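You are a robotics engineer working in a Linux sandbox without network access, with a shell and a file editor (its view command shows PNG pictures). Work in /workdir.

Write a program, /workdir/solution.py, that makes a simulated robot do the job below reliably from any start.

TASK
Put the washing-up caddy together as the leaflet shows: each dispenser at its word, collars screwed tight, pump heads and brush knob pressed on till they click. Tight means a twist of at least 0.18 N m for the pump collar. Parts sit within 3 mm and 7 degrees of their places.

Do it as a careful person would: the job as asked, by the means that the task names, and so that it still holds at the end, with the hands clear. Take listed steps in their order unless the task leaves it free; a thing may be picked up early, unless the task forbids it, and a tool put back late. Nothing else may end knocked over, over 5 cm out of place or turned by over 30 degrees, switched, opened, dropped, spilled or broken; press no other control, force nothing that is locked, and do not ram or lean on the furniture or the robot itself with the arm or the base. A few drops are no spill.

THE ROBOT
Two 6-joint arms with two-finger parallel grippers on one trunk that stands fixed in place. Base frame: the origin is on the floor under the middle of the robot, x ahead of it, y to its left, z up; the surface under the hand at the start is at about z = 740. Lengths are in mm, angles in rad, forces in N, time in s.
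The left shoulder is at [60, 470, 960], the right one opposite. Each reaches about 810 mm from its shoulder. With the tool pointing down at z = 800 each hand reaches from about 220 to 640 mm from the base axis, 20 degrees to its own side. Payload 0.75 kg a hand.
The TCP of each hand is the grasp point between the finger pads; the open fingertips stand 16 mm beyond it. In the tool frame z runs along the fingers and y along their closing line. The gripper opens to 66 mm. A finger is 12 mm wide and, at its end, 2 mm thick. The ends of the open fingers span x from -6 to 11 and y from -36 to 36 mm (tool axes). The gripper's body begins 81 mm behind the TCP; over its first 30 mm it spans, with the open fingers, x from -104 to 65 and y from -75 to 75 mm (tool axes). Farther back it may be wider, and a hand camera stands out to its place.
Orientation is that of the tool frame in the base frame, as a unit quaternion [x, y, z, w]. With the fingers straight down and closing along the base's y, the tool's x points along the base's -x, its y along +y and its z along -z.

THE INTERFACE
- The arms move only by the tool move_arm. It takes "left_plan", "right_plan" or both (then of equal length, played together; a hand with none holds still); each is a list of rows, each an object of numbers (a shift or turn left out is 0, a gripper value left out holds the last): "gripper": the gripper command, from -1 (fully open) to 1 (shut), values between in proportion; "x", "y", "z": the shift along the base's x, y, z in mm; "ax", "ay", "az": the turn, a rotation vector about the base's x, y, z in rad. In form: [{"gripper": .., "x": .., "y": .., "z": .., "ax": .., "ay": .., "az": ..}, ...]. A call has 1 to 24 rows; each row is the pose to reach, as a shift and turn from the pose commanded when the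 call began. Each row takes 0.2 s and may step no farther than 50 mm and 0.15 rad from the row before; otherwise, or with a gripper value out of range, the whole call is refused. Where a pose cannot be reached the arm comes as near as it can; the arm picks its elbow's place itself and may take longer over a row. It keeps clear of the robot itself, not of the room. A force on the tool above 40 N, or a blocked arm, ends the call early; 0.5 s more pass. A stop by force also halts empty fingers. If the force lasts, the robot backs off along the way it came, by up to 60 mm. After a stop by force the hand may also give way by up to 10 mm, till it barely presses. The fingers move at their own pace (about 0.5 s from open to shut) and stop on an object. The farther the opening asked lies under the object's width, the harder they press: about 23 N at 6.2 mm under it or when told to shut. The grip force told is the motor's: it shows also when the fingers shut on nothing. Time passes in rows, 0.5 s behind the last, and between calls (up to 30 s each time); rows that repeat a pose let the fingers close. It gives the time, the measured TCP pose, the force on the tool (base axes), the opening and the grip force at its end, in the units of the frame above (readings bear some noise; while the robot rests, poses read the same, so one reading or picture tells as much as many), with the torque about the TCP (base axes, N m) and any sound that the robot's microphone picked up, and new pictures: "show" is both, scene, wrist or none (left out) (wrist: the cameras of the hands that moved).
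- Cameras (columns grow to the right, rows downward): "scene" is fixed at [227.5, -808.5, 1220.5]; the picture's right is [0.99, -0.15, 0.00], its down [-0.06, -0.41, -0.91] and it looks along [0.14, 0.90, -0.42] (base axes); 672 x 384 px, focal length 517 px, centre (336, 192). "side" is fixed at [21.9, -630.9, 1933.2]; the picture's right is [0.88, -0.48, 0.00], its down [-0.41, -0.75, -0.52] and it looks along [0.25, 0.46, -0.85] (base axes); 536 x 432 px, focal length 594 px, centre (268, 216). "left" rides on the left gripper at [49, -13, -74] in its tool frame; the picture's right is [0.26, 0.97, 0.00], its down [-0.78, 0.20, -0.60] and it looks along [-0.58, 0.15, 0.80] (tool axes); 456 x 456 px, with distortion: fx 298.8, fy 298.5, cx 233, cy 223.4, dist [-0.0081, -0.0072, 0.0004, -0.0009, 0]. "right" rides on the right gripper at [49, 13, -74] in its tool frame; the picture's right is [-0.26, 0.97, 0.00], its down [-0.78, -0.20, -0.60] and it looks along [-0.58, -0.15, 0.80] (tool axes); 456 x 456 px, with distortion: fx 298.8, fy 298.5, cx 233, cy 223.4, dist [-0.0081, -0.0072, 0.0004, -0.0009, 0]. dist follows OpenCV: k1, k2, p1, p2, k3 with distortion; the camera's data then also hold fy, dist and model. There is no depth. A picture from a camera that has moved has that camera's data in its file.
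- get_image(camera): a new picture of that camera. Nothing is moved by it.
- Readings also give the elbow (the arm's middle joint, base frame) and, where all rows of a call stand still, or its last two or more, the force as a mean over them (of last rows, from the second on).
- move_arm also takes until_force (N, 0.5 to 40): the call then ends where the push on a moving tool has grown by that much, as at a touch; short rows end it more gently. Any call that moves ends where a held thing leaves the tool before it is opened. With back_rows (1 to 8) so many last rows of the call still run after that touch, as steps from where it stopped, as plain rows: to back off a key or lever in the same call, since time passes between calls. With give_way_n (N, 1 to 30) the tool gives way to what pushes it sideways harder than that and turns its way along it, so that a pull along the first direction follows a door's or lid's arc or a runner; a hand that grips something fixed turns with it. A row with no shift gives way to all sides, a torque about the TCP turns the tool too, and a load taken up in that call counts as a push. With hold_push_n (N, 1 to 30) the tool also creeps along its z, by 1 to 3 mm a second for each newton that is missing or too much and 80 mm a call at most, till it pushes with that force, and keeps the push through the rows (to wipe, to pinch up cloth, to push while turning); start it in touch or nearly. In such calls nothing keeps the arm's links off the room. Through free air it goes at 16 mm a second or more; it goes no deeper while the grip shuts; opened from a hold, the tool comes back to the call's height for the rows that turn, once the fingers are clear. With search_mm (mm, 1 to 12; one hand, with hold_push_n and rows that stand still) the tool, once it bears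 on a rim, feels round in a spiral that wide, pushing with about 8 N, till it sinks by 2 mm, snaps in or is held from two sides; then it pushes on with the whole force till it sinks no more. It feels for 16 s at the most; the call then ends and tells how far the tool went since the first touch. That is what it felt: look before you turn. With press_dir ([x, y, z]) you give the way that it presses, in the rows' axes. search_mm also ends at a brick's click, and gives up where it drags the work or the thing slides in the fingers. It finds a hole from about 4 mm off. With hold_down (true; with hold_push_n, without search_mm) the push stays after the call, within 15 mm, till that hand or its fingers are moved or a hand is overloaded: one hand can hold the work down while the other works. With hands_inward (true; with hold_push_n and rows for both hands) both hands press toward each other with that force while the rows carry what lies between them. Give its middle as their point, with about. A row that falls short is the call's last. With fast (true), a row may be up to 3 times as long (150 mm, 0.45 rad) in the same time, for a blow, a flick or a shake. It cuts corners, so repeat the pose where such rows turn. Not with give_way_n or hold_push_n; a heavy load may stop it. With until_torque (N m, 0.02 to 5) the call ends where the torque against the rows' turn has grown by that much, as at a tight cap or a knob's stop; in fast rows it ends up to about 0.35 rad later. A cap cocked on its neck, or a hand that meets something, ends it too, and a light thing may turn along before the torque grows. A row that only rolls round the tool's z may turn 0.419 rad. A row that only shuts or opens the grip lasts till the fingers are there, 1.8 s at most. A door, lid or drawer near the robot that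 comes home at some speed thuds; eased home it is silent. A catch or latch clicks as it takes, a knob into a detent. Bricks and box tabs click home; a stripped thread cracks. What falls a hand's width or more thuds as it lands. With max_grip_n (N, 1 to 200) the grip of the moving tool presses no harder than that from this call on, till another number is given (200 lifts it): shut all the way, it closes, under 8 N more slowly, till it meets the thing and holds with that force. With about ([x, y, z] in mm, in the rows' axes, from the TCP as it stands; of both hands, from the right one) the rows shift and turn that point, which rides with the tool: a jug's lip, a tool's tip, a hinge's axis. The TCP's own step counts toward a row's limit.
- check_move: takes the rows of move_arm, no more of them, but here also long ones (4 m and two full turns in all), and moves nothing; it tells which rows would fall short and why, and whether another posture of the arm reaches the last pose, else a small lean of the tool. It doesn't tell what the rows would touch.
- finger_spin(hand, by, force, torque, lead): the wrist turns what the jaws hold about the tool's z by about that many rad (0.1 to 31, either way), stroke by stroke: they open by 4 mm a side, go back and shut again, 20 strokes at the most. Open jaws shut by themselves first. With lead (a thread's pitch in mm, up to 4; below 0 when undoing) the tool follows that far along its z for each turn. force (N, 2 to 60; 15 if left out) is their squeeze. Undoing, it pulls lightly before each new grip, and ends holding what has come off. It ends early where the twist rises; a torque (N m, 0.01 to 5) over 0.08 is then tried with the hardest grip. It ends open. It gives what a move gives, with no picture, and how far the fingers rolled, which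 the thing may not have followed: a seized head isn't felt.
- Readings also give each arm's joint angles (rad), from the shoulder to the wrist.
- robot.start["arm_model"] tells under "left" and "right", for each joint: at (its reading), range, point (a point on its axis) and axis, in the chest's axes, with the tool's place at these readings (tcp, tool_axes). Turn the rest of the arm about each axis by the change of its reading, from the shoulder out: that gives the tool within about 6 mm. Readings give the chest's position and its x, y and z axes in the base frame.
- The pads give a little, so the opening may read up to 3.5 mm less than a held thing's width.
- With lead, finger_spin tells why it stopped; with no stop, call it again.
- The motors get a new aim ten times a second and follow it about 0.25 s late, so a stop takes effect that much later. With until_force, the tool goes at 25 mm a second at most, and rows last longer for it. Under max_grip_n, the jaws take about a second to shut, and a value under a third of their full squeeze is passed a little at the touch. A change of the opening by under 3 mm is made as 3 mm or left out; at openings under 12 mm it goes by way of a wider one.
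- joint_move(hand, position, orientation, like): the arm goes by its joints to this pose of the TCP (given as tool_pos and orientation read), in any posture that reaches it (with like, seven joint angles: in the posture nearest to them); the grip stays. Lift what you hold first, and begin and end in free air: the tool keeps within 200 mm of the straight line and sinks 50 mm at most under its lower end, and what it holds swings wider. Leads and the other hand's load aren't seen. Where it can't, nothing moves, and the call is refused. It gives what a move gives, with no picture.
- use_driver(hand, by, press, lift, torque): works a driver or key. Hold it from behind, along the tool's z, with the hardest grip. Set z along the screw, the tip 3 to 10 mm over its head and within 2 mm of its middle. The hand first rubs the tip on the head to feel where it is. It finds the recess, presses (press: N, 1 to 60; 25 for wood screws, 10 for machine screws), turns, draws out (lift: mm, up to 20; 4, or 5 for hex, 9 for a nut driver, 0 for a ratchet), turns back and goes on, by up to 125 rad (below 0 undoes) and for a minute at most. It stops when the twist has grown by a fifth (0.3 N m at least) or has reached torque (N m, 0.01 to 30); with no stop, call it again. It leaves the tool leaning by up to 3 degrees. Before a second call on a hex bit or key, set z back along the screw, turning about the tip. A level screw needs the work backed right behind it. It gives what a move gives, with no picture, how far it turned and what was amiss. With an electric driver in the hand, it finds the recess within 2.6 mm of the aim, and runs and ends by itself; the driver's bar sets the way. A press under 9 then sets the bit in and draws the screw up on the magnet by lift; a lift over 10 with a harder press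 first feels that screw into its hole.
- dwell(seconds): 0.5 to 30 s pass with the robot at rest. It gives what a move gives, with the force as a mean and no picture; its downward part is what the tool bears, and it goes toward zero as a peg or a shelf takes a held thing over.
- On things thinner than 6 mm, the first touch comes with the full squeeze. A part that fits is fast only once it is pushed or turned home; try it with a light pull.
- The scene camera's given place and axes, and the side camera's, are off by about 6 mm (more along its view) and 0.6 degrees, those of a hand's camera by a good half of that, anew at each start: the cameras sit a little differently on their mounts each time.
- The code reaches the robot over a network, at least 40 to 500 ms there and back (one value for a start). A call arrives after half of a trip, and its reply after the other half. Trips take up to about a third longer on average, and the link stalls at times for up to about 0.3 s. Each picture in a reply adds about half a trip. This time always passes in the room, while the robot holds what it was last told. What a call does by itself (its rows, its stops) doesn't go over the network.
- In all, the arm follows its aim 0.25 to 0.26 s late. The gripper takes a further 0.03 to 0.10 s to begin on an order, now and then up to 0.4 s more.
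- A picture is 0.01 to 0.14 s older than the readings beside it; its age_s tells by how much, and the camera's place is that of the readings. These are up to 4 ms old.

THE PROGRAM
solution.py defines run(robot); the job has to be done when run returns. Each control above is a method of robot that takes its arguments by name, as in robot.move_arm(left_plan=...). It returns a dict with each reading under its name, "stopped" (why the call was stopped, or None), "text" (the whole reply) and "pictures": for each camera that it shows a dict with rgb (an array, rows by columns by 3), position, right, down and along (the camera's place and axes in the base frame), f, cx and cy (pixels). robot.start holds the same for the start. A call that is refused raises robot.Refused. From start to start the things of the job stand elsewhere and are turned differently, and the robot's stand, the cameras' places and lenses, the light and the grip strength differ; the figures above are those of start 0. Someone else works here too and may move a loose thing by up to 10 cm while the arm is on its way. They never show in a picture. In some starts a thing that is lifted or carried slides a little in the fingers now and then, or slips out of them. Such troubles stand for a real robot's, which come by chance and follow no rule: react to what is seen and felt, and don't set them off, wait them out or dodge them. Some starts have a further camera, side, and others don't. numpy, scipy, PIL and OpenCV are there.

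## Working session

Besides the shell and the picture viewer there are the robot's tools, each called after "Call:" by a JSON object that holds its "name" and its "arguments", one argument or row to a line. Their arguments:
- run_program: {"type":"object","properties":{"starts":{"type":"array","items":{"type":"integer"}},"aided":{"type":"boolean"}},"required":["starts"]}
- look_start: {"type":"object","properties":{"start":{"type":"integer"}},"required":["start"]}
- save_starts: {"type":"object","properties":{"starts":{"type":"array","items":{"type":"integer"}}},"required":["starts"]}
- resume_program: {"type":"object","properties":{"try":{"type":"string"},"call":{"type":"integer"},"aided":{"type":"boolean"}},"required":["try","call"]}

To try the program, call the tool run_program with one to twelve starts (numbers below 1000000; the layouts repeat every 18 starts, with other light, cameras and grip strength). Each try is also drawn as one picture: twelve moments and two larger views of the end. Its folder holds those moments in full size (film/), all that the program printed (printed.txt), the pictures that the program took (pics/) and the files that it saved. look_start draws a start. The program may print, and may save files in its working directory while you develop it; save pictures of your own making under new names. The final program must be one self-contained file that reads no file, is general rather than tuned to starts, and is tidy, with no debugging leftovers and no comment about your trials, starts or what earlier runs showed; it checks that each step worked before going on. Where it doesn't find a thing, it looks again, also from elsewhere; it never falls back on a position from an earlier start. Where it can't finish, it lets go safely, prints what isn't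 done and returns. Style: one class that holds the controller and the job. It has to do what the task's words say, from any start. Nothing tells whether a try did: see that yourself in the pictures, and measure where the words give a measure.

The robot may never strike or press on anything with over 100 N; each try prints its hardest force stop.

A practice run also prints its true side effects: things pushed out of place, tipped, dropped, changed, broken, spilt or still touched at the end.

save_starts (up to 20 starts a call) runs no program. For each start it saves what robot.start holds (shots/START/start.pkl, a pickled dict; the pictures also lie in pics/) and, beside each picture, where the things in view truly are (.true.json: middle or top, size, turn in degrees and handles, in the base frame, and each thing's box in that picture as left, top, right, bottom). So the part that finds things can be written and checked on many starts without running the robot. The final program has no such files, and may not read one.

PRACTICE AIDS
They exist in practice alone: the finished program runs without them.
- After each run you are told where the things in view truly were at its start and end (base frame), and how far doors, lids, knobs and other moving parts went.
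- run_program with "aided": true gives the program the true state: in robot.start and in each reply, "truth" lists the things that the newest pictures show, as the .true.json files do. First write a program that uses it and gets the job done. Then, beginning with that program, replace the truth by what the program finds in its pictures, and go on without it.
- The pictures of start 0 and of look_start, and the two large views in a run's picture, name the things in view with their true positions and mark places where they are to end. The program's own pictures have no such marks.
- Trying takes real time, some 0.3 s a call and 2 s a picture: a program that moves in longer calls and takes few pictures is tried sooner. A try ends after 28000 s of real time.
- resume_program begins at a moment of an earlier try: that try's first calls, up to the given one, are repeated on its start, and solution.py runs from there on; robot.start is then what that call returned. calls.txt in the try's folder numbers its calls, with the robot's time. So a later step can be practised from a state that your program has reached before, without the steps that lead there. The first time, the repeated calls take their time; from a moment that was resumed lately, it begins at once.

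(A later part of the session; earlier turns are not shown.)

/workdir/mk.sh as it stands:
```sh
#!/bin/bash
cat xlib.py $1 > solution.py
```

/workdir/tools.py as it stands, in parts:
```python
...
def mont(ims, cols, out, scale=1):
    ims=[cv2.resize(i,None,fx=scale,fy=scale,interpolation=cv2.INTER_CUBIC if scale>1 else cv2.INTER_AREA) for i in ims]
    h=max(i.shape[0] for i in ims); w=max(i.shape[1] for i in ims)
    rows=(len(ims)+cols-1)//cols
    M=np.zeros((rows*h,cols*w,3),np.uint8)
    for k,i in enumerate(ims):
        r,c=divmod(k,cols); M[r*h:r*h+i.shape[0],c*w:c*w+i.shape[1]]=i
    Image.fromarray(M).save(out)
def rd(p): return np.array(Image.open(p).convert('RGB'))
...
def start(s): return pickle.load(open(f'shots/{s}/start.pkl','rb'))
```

View /workdir/v/a.png

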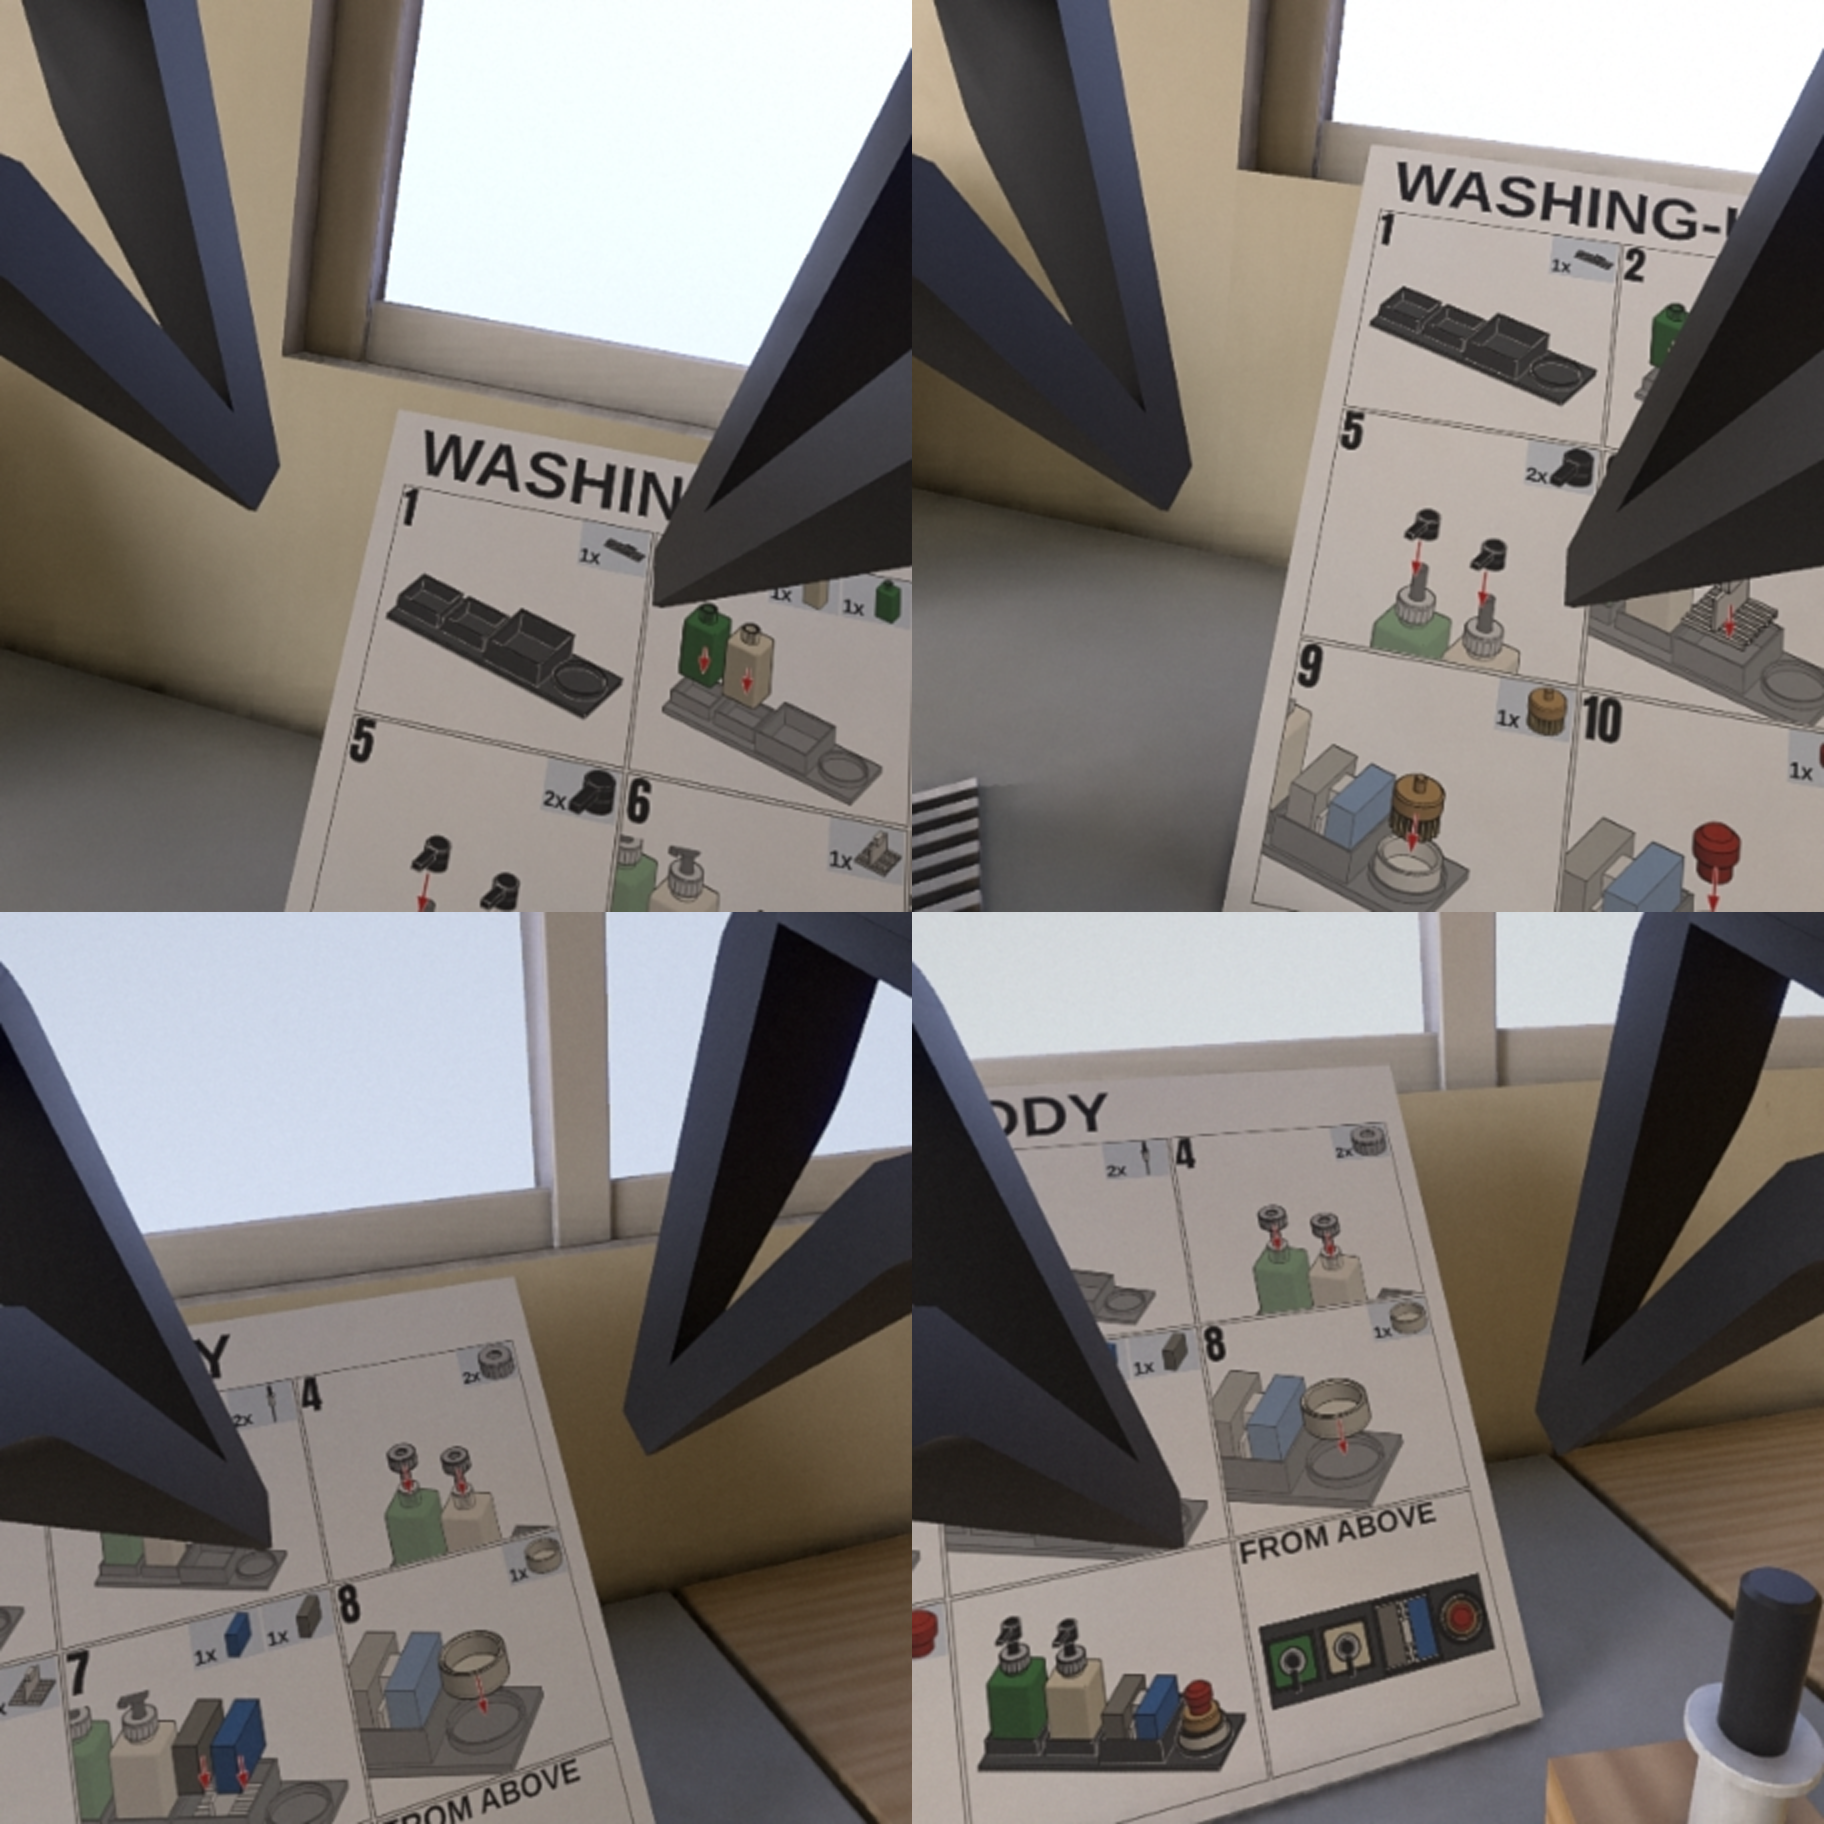

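```bash
cd /workdir; python3 -c "
from tools import *
f=sorted(glob.glob('runs/003_start0/pics/0[01][0-9]_[lr]*.png'))[2:]
ims=[rd(p)[::-1,::-1] for p in f]
mont([ims[i] for i in (2,3,4,5,8,9,10,11)],4,'v/b.png',1)
mont([ims[7][310:450,20:320]],1,'v/c.png',6)
"
```

```text
(no output)
```

View /workdir/v/b.png

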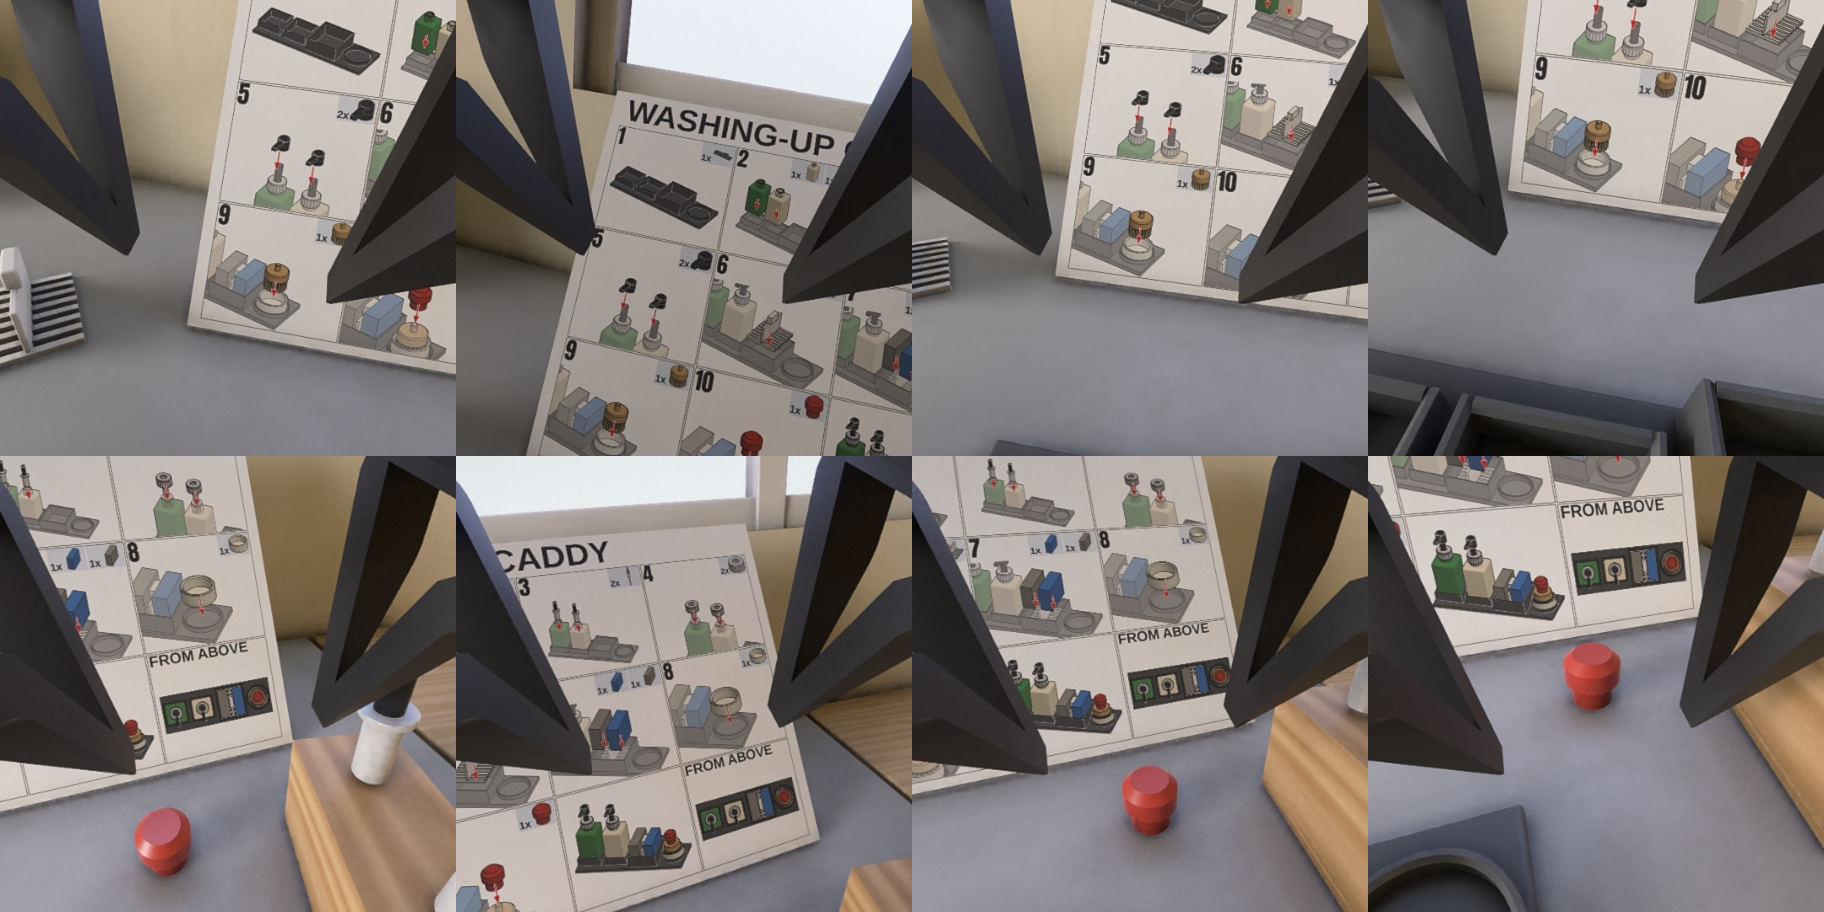

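View /workdir/v/c.png

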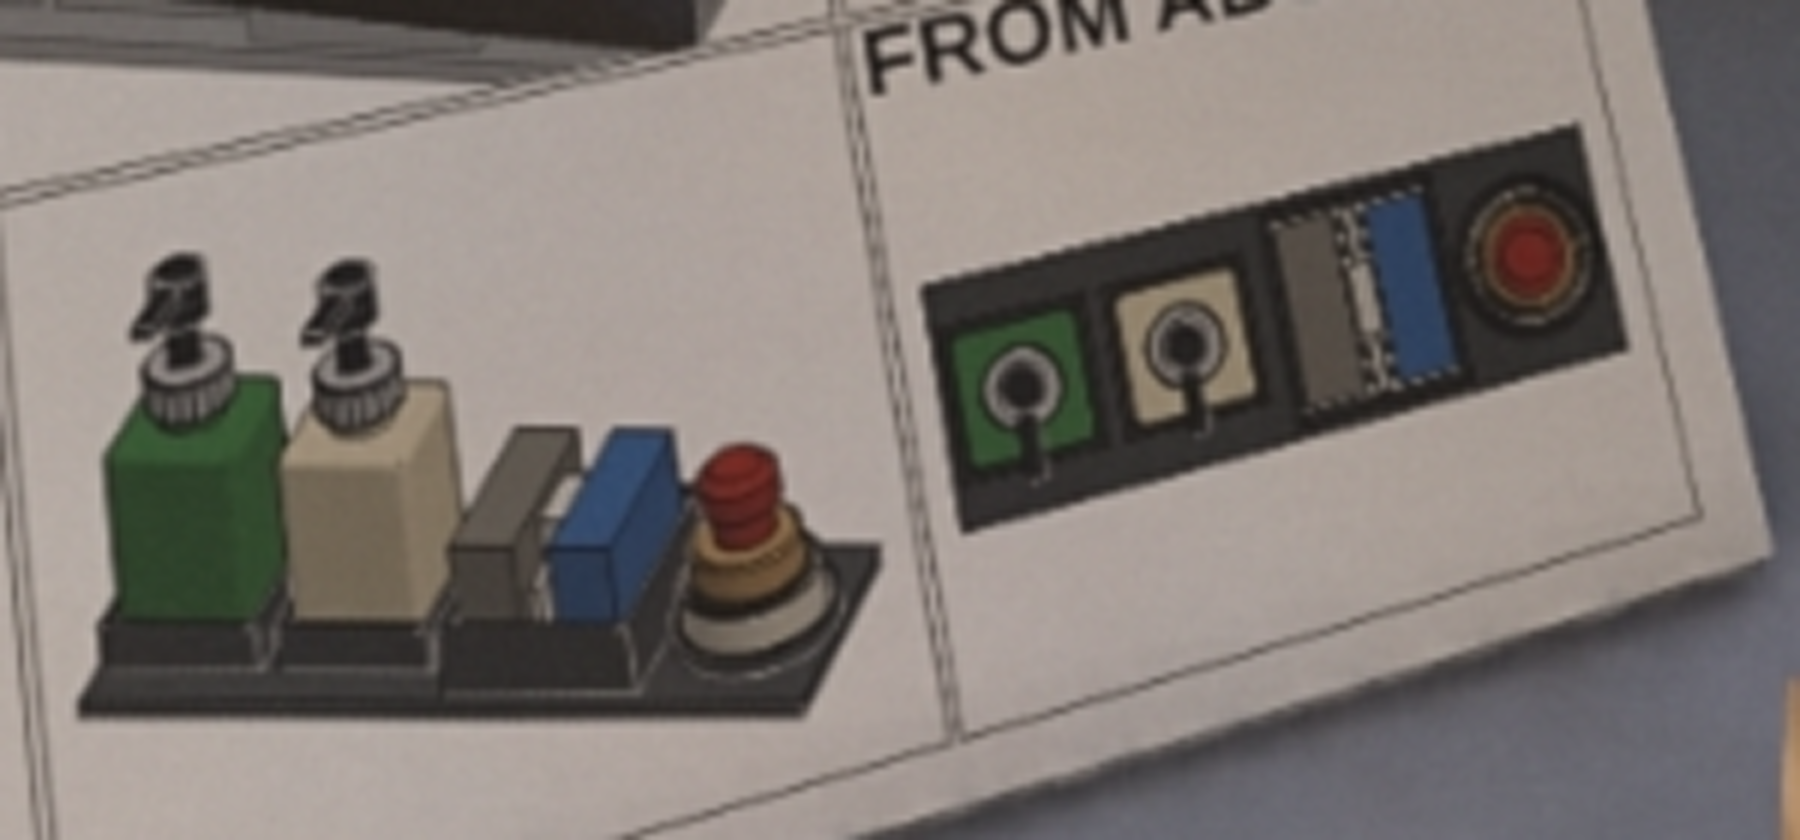

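```bash
cd /workdir; cat > kin.py <<'E'
import numpy as np
from scipy.spatial.transform import Rotation as Rot
def rv(v): return Rot.from_rotvec(v).as_matrix()
def Rz(a): c,s=np.cos(a),np.sin(a); return np.array([[c,-s,0],[s,c,0],[0,0,1]])
def Ry(a): c,s=np.cos(a),np.sin(a); return np.array([[c,0,s],[0,1,0],[-s,0,c]])
def Rx(a): c,s=np.cos(a),np.sin(a); return np.array([[1,0,0],[0,c,-s],[0,s,c]])
DOWN=np.array([[-1.,0,0],[0,1,0],[0,0,-1]])
IDX=[0,1,3,4,5,6]
class Poe:
    def __init__(s,m,chest=(0,0,960)):
        s.at=np.array(m['at'])[IDX]; s.pt=np.array(m['point'])[IDX]+chest; s.ax=np.array(m['axis'])[IDX]
        s.ax/=np.linalg.norm(s.ax,axis=1)[:,None]
        s.p=np.array(m['tcp'])+chest; s.R=Rot.from_matrix(np.array(m['tool_axes']).T).as_matrix(); s.rng=np.array(m['range'])[IDX]
    def fk(s,q,jac=False):
        R=np.eye(3); t=np.zeros(3); A=[];P=[]
        for i in range(6):
            A.append(R@s.ax[i]);P.append(R@s.pt[i]+t)
            r=rv(s.ax[i]*(q[i]-s.at[i])); t=t+R@(s.pt[i]-r@s.pt[i]); R=R@r
        p=R@s.p+t; R=R@s.R
        if not jac: return p,R
        A=np.array(A);P=np.array(P)
        return p,R,np.vstack([np.cross(A,p-P).T,A.T]),A,P
    def ik(s,p,R,q):
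        q=np.array(q,float)
        for _ in range(30):
            a,B,J,_,_=s.fk(q,True)
            e=np.r_[p-a,Rot.from_matrix(R@B.T).as_rotvec()]
            d=np.linalg.solve(J,e); d*=min(1,0.3/max(1e-9,abs(d).max())); q+=d
            if abs(d).max()<1e-7: break
        return q
E
python3 -c "
from tools import *; from kin import *
np.set_printoptions(precision=4,suppress=True,linewidth=200)
L=pickle.load(open('runs/003_start0/log.pkl','rb')); S=start(0)
for h in('left','right'):
  K=Poe(S['arm_model'][h])
  p,R,J,A,P=K.fk(np.zeros(6),True); print(p,R,A,P,sep='\n')
  for r in L:
    q=np.array(r[h+'_joint angles'])[IDX]; p,R=K.fk(q)
    print(h,p-r[h+'_tool_pos'],Rot.from_matrix(R@Rot.from_quat(r[h+'_orientation']).as_matrix().T).as_rotvec(),q)
print(L[0].keys()); print(L[0]['text'])
"

```

```text
[ 119.5831  470.0235 1759.6924]
[[ 1.      0.0009 -0.0008]
 [-0.0009  1.      0.    ]
 [ 0.0008 -0.      1.    ]]
[[ 0.      0.     -1.    ]
 [ 0.      1.      0.    ]
 [ 0.      1.     -0.    ]
 [-0.      0.0001 -1.    ]
 [ 0.      1.      0.    ]
 [-0.0001 -0.     -1.    ]]
[[  60.      470.      912.    ]
 [  60.      470.      960.    ]
 [ 119.6106  469.9874 1259.9735]
 [ 119.563   469.9655 1459.8929]
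 [ 119.6328  469.9846 1559.9659]
 [ 119.6357  469.9481 1664.6798]]
left [-0.1051  0.7883 -0.044 ] [ 0.0007  0.0004 -0.001 ] [ 0.574  0.963  0.243 -0.307  1.417  0.532]
left [0.2197 0.0551 0.9326] [-0.0001 -0.0013 -0.0008] [ 0.614  0.682  1.094 -0.415  0.923  0.78 ]
left [-0.2063 -0.0661 -0.5554] [ 0.0019  0.0002 -0.0003] [ 0.592  0.775  1.031 -0.215  1.059  0.668]
left [0.2193 0.3911 0.2338] [ 0.0013 -0.0011  0.0007] [ 0.661  1.072  0.255 -0.283  1.447  0.637]
left [ 0.369  -0.3869 -0.0409] [-0.0014 -0.002  -0.0003] [ 0.703  0.833  1.038 -0.365  0.97   0.85 ]
left [ 0.228   0.5105 -0.1533] [0.0014 0.0011 0.0024] [ 0.672  0.951  0.906 -0.147  1.114  0.723]
left [-0.0219 -0.0152  0.0702] [ 0.0018  0.0007 -0.    ] [ 0.452 -0.237  2.182  0.098  1.382  0.428]
left [-0.1021  0.1497 -0.2812] [0.0017 0.001  0.0001] [ 0.452 -0.237  2.185  0.098  1.384  0.426]
left [0.0978 0.1497 0.1767] [ 0.0008 -0.0008  0.0001] [ 0.452 -0.239  2.185  0.098  1.384  0.426]
left [-0.1581  0.2145  0.2522] [ 0.0016  0.0011 -0.0001] [ 0.452 -0.239  2.185  0.098  1.386  0.426]
left [0.0419 0.1145 0.2522] [ 0.0016  0.0011 -0.0001] [ 0.452 -0.239  2.185  0.098  1.386  0.426]
left [-0.2077  0.1813 -0.2305] [ 0.0025  0.0009 -0.0001] [ 0.452 -0.239  2.187  0.098  1.386  0.426]
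left [-0.1075  0.1812 -0.2305] [ 0.0021  0.0009 -0.0021] [ 0.452 -0.239  2.187  0.098  1.386  0.424]
left [ 0.0133 -0.0976  0.2433] [ 0.0004 -0.0005 -0.0017] [ 0.452 -0.241  2.187  0.099  1.386  0.424]
[ 119.4276 -470.0112 1759.87  ]
[[ 1.     -0.0008 -0.0007]
 [ 0.0008  1.     -0.0001]
 [ 0.0007  0.0001  1.    ]]
[[ 0.      0.      1.    ]
 [-0.      1.      0.    ]
 [-0.      1.      0.    ]
 [ 0.     -0.      1.    ]
 [-0.0001  1.      0.0001]
 [ 0.0001 -0.      1.    ]]
[[  60.     -470.      911.9   ]
 [  60.     -470.      960.    ]
 [ 119.5046 -470.0258 1260.0094]
 [ 119.5654 -470.0602 1460.0376]
 [ 119.4961 -470.0774 1560.0433]
 [ 119.536  -470.0051 1664.8582]]
right [ 0.2359  0.1741 -0.442 ] [-0.0007  0.0014 -0.0019] [0.923 0.367 1.288 0.002 1.504 0.918]
right [ 0.2359  0.0741 -0.542 ] [-0.0007  0.0014 -0.0019] [0.923 0.367 1.288 0.002 1.504 0.918]
right [ 0.1359  0.0741 -0.542 ] [-0.0007  0.0014 -0.0019] [0.923 0.367 1.288 0.002 1.504 0.918]
right [ 0.1359  0.0741 -0.642 ] [-0.0007  0.0014 -0.0019] [0.923 0.367 1.288 0.002 1.504 0.918]
right [ 0.4072  0.4325 -0.0505] [ 0.0009  0.0002 -0.0019] [0.923 0.367 1.286 0.002 1.504 0.918]
right [ 0.166   0.1139 -0.044 ] [-0.0007  0.0014 -0.0019] [0.923 0.367 1.286 0.002 1.506 0.918]
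right [ 0.166   0.1139 -0.144 ] [-0.0007  0.0014 -0.0019] [0.923 0.367 1.286 0.002 1.506 0.918]
right [ 0.0304  0.4261 -0.2856] [-0.0013 -0.0001  0.0017] [ 0.595  0.972  0.239 -0.312  1.424  0.545]
right [-0.3442 -0.0592 -0.3973] [-0.0022  0.0008  0.0008] [ 0.637  0.689  1.093 -0.426  0.934  0.808]
right [ 0.3234 -0.4883  0.7015] [-0.0012 -0.0023  0.0009] [ 0.614  0.778  1.026 -0.218  1.063  0.684]
right [-0.4818  0.2311 -1.0909] [-0.002   0.0032  0.0006] [ 0.679  1.07   0.257 -0.283  1.445  0.656]
right [0.1912 0.3306 0.1106] [-0.0004 -0.0006  0.0008] [ 0.724  0.84   1.031 -0.367  0.965  0.874]
right [0.5878 0.1569 0.4815] [ 0.0005 -0.0022 -0.0004] [ 0.695  0.963  0.902 -0.14   1.117  0.74 ]
right [ 0.3688 -0.1846 -0.2162] [-0.0008 -0.0019  0.0018] [ 0.497 -0.225  2.192  0.113  1.368  0.459]
dict_keys(['stopped', 'text', 'clock', 'left_tool_pos', 'left_orientation', 'left_force', 'left_wrist_torque', 'left_grip_width', 'left_grip_force', 'left_joint angles', 'left_elbow', 'left hand out of reach, approached as far as the arm can', 'right_tool_pos', 'right_orientation', 'right_force', 'right_wrist_torque', 'right_grip_width', 'right_grip_force', 'right_joint angles', 'right_elbow', "left joints allow a turn about the tool's z of", 'chest position', 'chest axes', 'truth', 'pictures', 'tag', 'cmd'])
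clock: 2.2
left_tool_pos: [643.6, 163.0, 1024.6]
left_orientation: [0.003, 0.955, -0.004, 0.296]
left_force: [-5.2, 2.8, 0.0]
left_wrist_torque: [-0.16, -0.15, -0.09]
left_grip_width: 65.9
left_grip_force: 0.1
left_joint angles: [0.574, 0.963, 0.0, 0.243, -0.307, 1.417, 0.532]
left_elbow: [295.0, 318.1, 1082.0]
left hand out of reach, approached as far as the arm can: row 7 (row 7: the arm is stretched; short by 3.0 mm and 0.0 rad)
right_tool_pos: [336.3, -104.2, 994.1]
right_orientation: [-0.003, 1.0, -0.006, -0.005]
right_force: [-1.7, -3.4, -1.1]
right_wrist_torque: [0.16, -0.16, 0.02]
right_grip_width: 65.9
right_grip_force: 0.0
right_joint angles: [0.923, 0.367, 0.0, 1.288, 0.002, 1.504, 0.918]
right_elbow: [158.0, -339.9, 1218.9]
left joints allow a turn about the tool's z of: [3.491, -2.443]
chest position: [0.1, -0.0, 959.9]
chest axes: [[1.0, 0.0, 0.0], [0.0, 1.0, 0.0], [0.0, 0.0, 1.0]]
```

```bash
cd /workdir; cat > xlib.py <<'E'
import numpy as np, pickle, time
from scipy.spatial.transform import Rotation as Rot
def rv(v): return Rot.from_rotvec(v).as_matrix()
def vr(R): return Rot.from_matrix(R).as_rotvec()
def Rz(a): c,s=np.cos(a),np.sin(a); return np.array([[c,-s,0],[s,c,0],[0,0,1]])
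def Ry(a): c,s=np.cos(a),np.sin(a); return np.array([[c,0,s],[0,1,0],[-s,0,c]])
def Rx(a): c,s=np.cos(a),np.sin(a); return np.array([[1,0,0],[0,c,-s],[0,s,c]])
DOWN=np.array([[-1.,0,0],[0,1,0],[0,0,-1]])
IDX=[0,1,3,4,5,6]
SH={'left':np.array([60,470,960.]),'right':np.array([60,-470,960.])}
SG={'left':-1,'right':1}
CAMT={'left':np.array([49,-13,-74.]),'right':np.array([49,13,-74.])}
def fk(h,q,jac=False):
    s=SG[h]
    R1=Rz(s*q[0]); R2=R1@Ry(q[1]); e=SH[h]+R2@[59.55,0,300]; R3=R2@Ry(q[2]); w=e+R3@[0,0,300]
    R4=R3@Rz(s*q[3]); R5=R4@Ry(q[4]); R=R5@Rz(s*q[5]); p=w+R[:,2]*199.8
    if not jac: return p,R
    A=np.array([[0,0,s],R1[:,1],R1[:,1],s*R3[:,2],R4[:,1],s*R[:,2]]); P=np.array([SH[h],SH[h],e,w,w,w])
    return p,R,np.vstack([np.cross(A,p-P).T,A.T])
def ik(h,p,R):
    s=SG[h]; w=p-R[:,2]*199.8-SH[h]
    a=np.arctan2(w[1],w[0]); r=np.hypot(w[0],w[1]); d=np.linalg.norm(w); L=np.hypot(59.55,300); off=np.arctan2(59.55,300)
    c=(d*d-L*L-9e4)/(2*L*300)
    if abs(c)>1: return None
    b=np.arccos(c); q2=np.arctan2(r,w[2])-np.arctan2(300*np.sin(b),L+300*np.cos(b))-off; q3=b+off
    M=(Rz(a)@Ry(q2+q3)).T@R
    q4=np.arctan2(M[1,2],M[0,2]); q5=np.arccos(M[2,2]); q6=np.arctan2(M[2,1],-M[2,0])
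    return np.array([s*a,q2,q3,s*q4,q5,s*q6])
class X:
    def __init__(s,robot):
        s.r=robot; s.last=robot.start; s.log=[]
        s.cmd={h:s.q(h) for h in('left','right')}
        s.rec('start',robot.start)
    def q(s,h): return np.array(s.last[h+'_joint angles'])[IDX]
    def pose(s,h):
        return np.array(s.last[h+'_tool_pos']),Rot.from_quat(s.last[h+'_orientation']).as_matrix()
    def rec(s,tag,r):
        s.last=r; d=dict(r); d['tag']=tag; d['cmd']=dict(s.cmd); d['wall']=time.time(); s.log.append(d)
    def goq(s,h,q,grip=None,step=40,hold=0,tag='',n=None,**kw):
        q0=s.cmd[h]; p0,R0=fk(h,q0)
        if n is None:
            P=[fk(h,q0+(q-q0)*t) for t in np.linspace(0,1,21)]
            n=int(max(1,np.ceil(20*max(np.linalg.norm(a[0]-b[0]) for a,b in zip(P,P[1:]))/step),np.ceil(20*max(np.linalg.norm(vr(a[1]@b[1].T)) for a,b in zip(P,P[1:]))/0.14)))
        if n+hold>24:
            s.goq(h,(q0+q)/2,grip,step)
            return s.goq(h,q,grip,step,hold,tag,**kw)
        rows=[]
        for i in list(range(1,n+1))+[n]*hold:
            p,R=fk(h,q0+(q-q0)*i/n)
            a=p-p0; b=vr(R@R0.T)
            row=dict(x=a[0],y=a[1],z=a[2],ax=b[0],ay=b[1],az=b[2])
            row={k:float(v) for k,v in row.items()}
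            if grip is not None: row['gripper']=grip
            rows.append(row)
        r=s.r.move_arm(**{h+'_plan':rows},**kw)
        s.cmd[h]=np.array(q); s.rec(tag,r); s.show(h,tag)
        return r
    def show(s,h,tag):
        r=s.last; q=s.cmd[h]
        p,R,J=fk(h,s.q(h),True); tau=J.T@np.r_[np.array(r[h+'_force'])/1000,r[h+'_wrist_torque']]
        np.set_printoptions(suppress=True,linewidth=250)
        print(f"{tag:10s}",h[0],r['clock'],'dq',((q-s.q(h))*1000).round(),'tau',tau.round(2),'perr',(s.pose(h)[0]-fk(h,q)[0]).round(1),'w',r[h+'_grip_width'],r[h+'_grip_force'],r['stopped'] or '',[k+str(r[k]) for k in r if 'reach' in k or 'sound' in k] or '')
    def go(s,h,p,R,**kw):
        q=ik(h,np.array(p,float),R)
        if q is None or q[2]<0.35 or abs(q[5])>3.0: print('unreachable',h,p); return None
        return s.goq(h,q,**kw)
    def save(s): pickle.dump(s.log,open('log.pkl','wb'))
E
cat > e2.py <<'E'
def run(robot):
    x=X(robot)
    h='left'
    x.go('right',[330,-330,1030],DOWN)
    x.go(h,[450,200,950],DOWN,tag='home')
    q0=x.cmd[h].copy()
    x.rec('dwell',robot.dwell(seconds=1)); x.show(h,'dwell1')
    x.rec('dwell',robot.dwell(seconds=5)); x.show(h,'dwell5')
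    for d in [0.06,0,-0.06,0,0.005,0.01,0.015,0.02,0.01,0,-0.01,-0.02,-0.03,-0.035,-0.04,-0.042,-0.044,-0.046]:
        x.goq(h,q0+d,tag=f'all{d}')
    x.rec('dwell',robot.dwell(seconds=2)); x.show(h,'dwell2')
    for n in (1,4,12):
        for d in (0.04,0):
            x.goq(h,q0+d,n=n+1,tag=f'n{n}_{d}')
    for z in (1000,950,900,950,1000):
        x.go(h,[450,200,z],DOWN,tag=f'z{z}')
    for p in ([300,350,950],[400,350,950],[500,350,950],[600,350,950],[500,350,950],[400,350,950],[300,350,950]):
        x.go(h,p,DOWN,tag=f'x{p[0]}')
    x.save()
    print(x.log[-1]['wall']-x.log[0]['wall'])
E
./mk.sh e2.py
```

```text
(no output)
```

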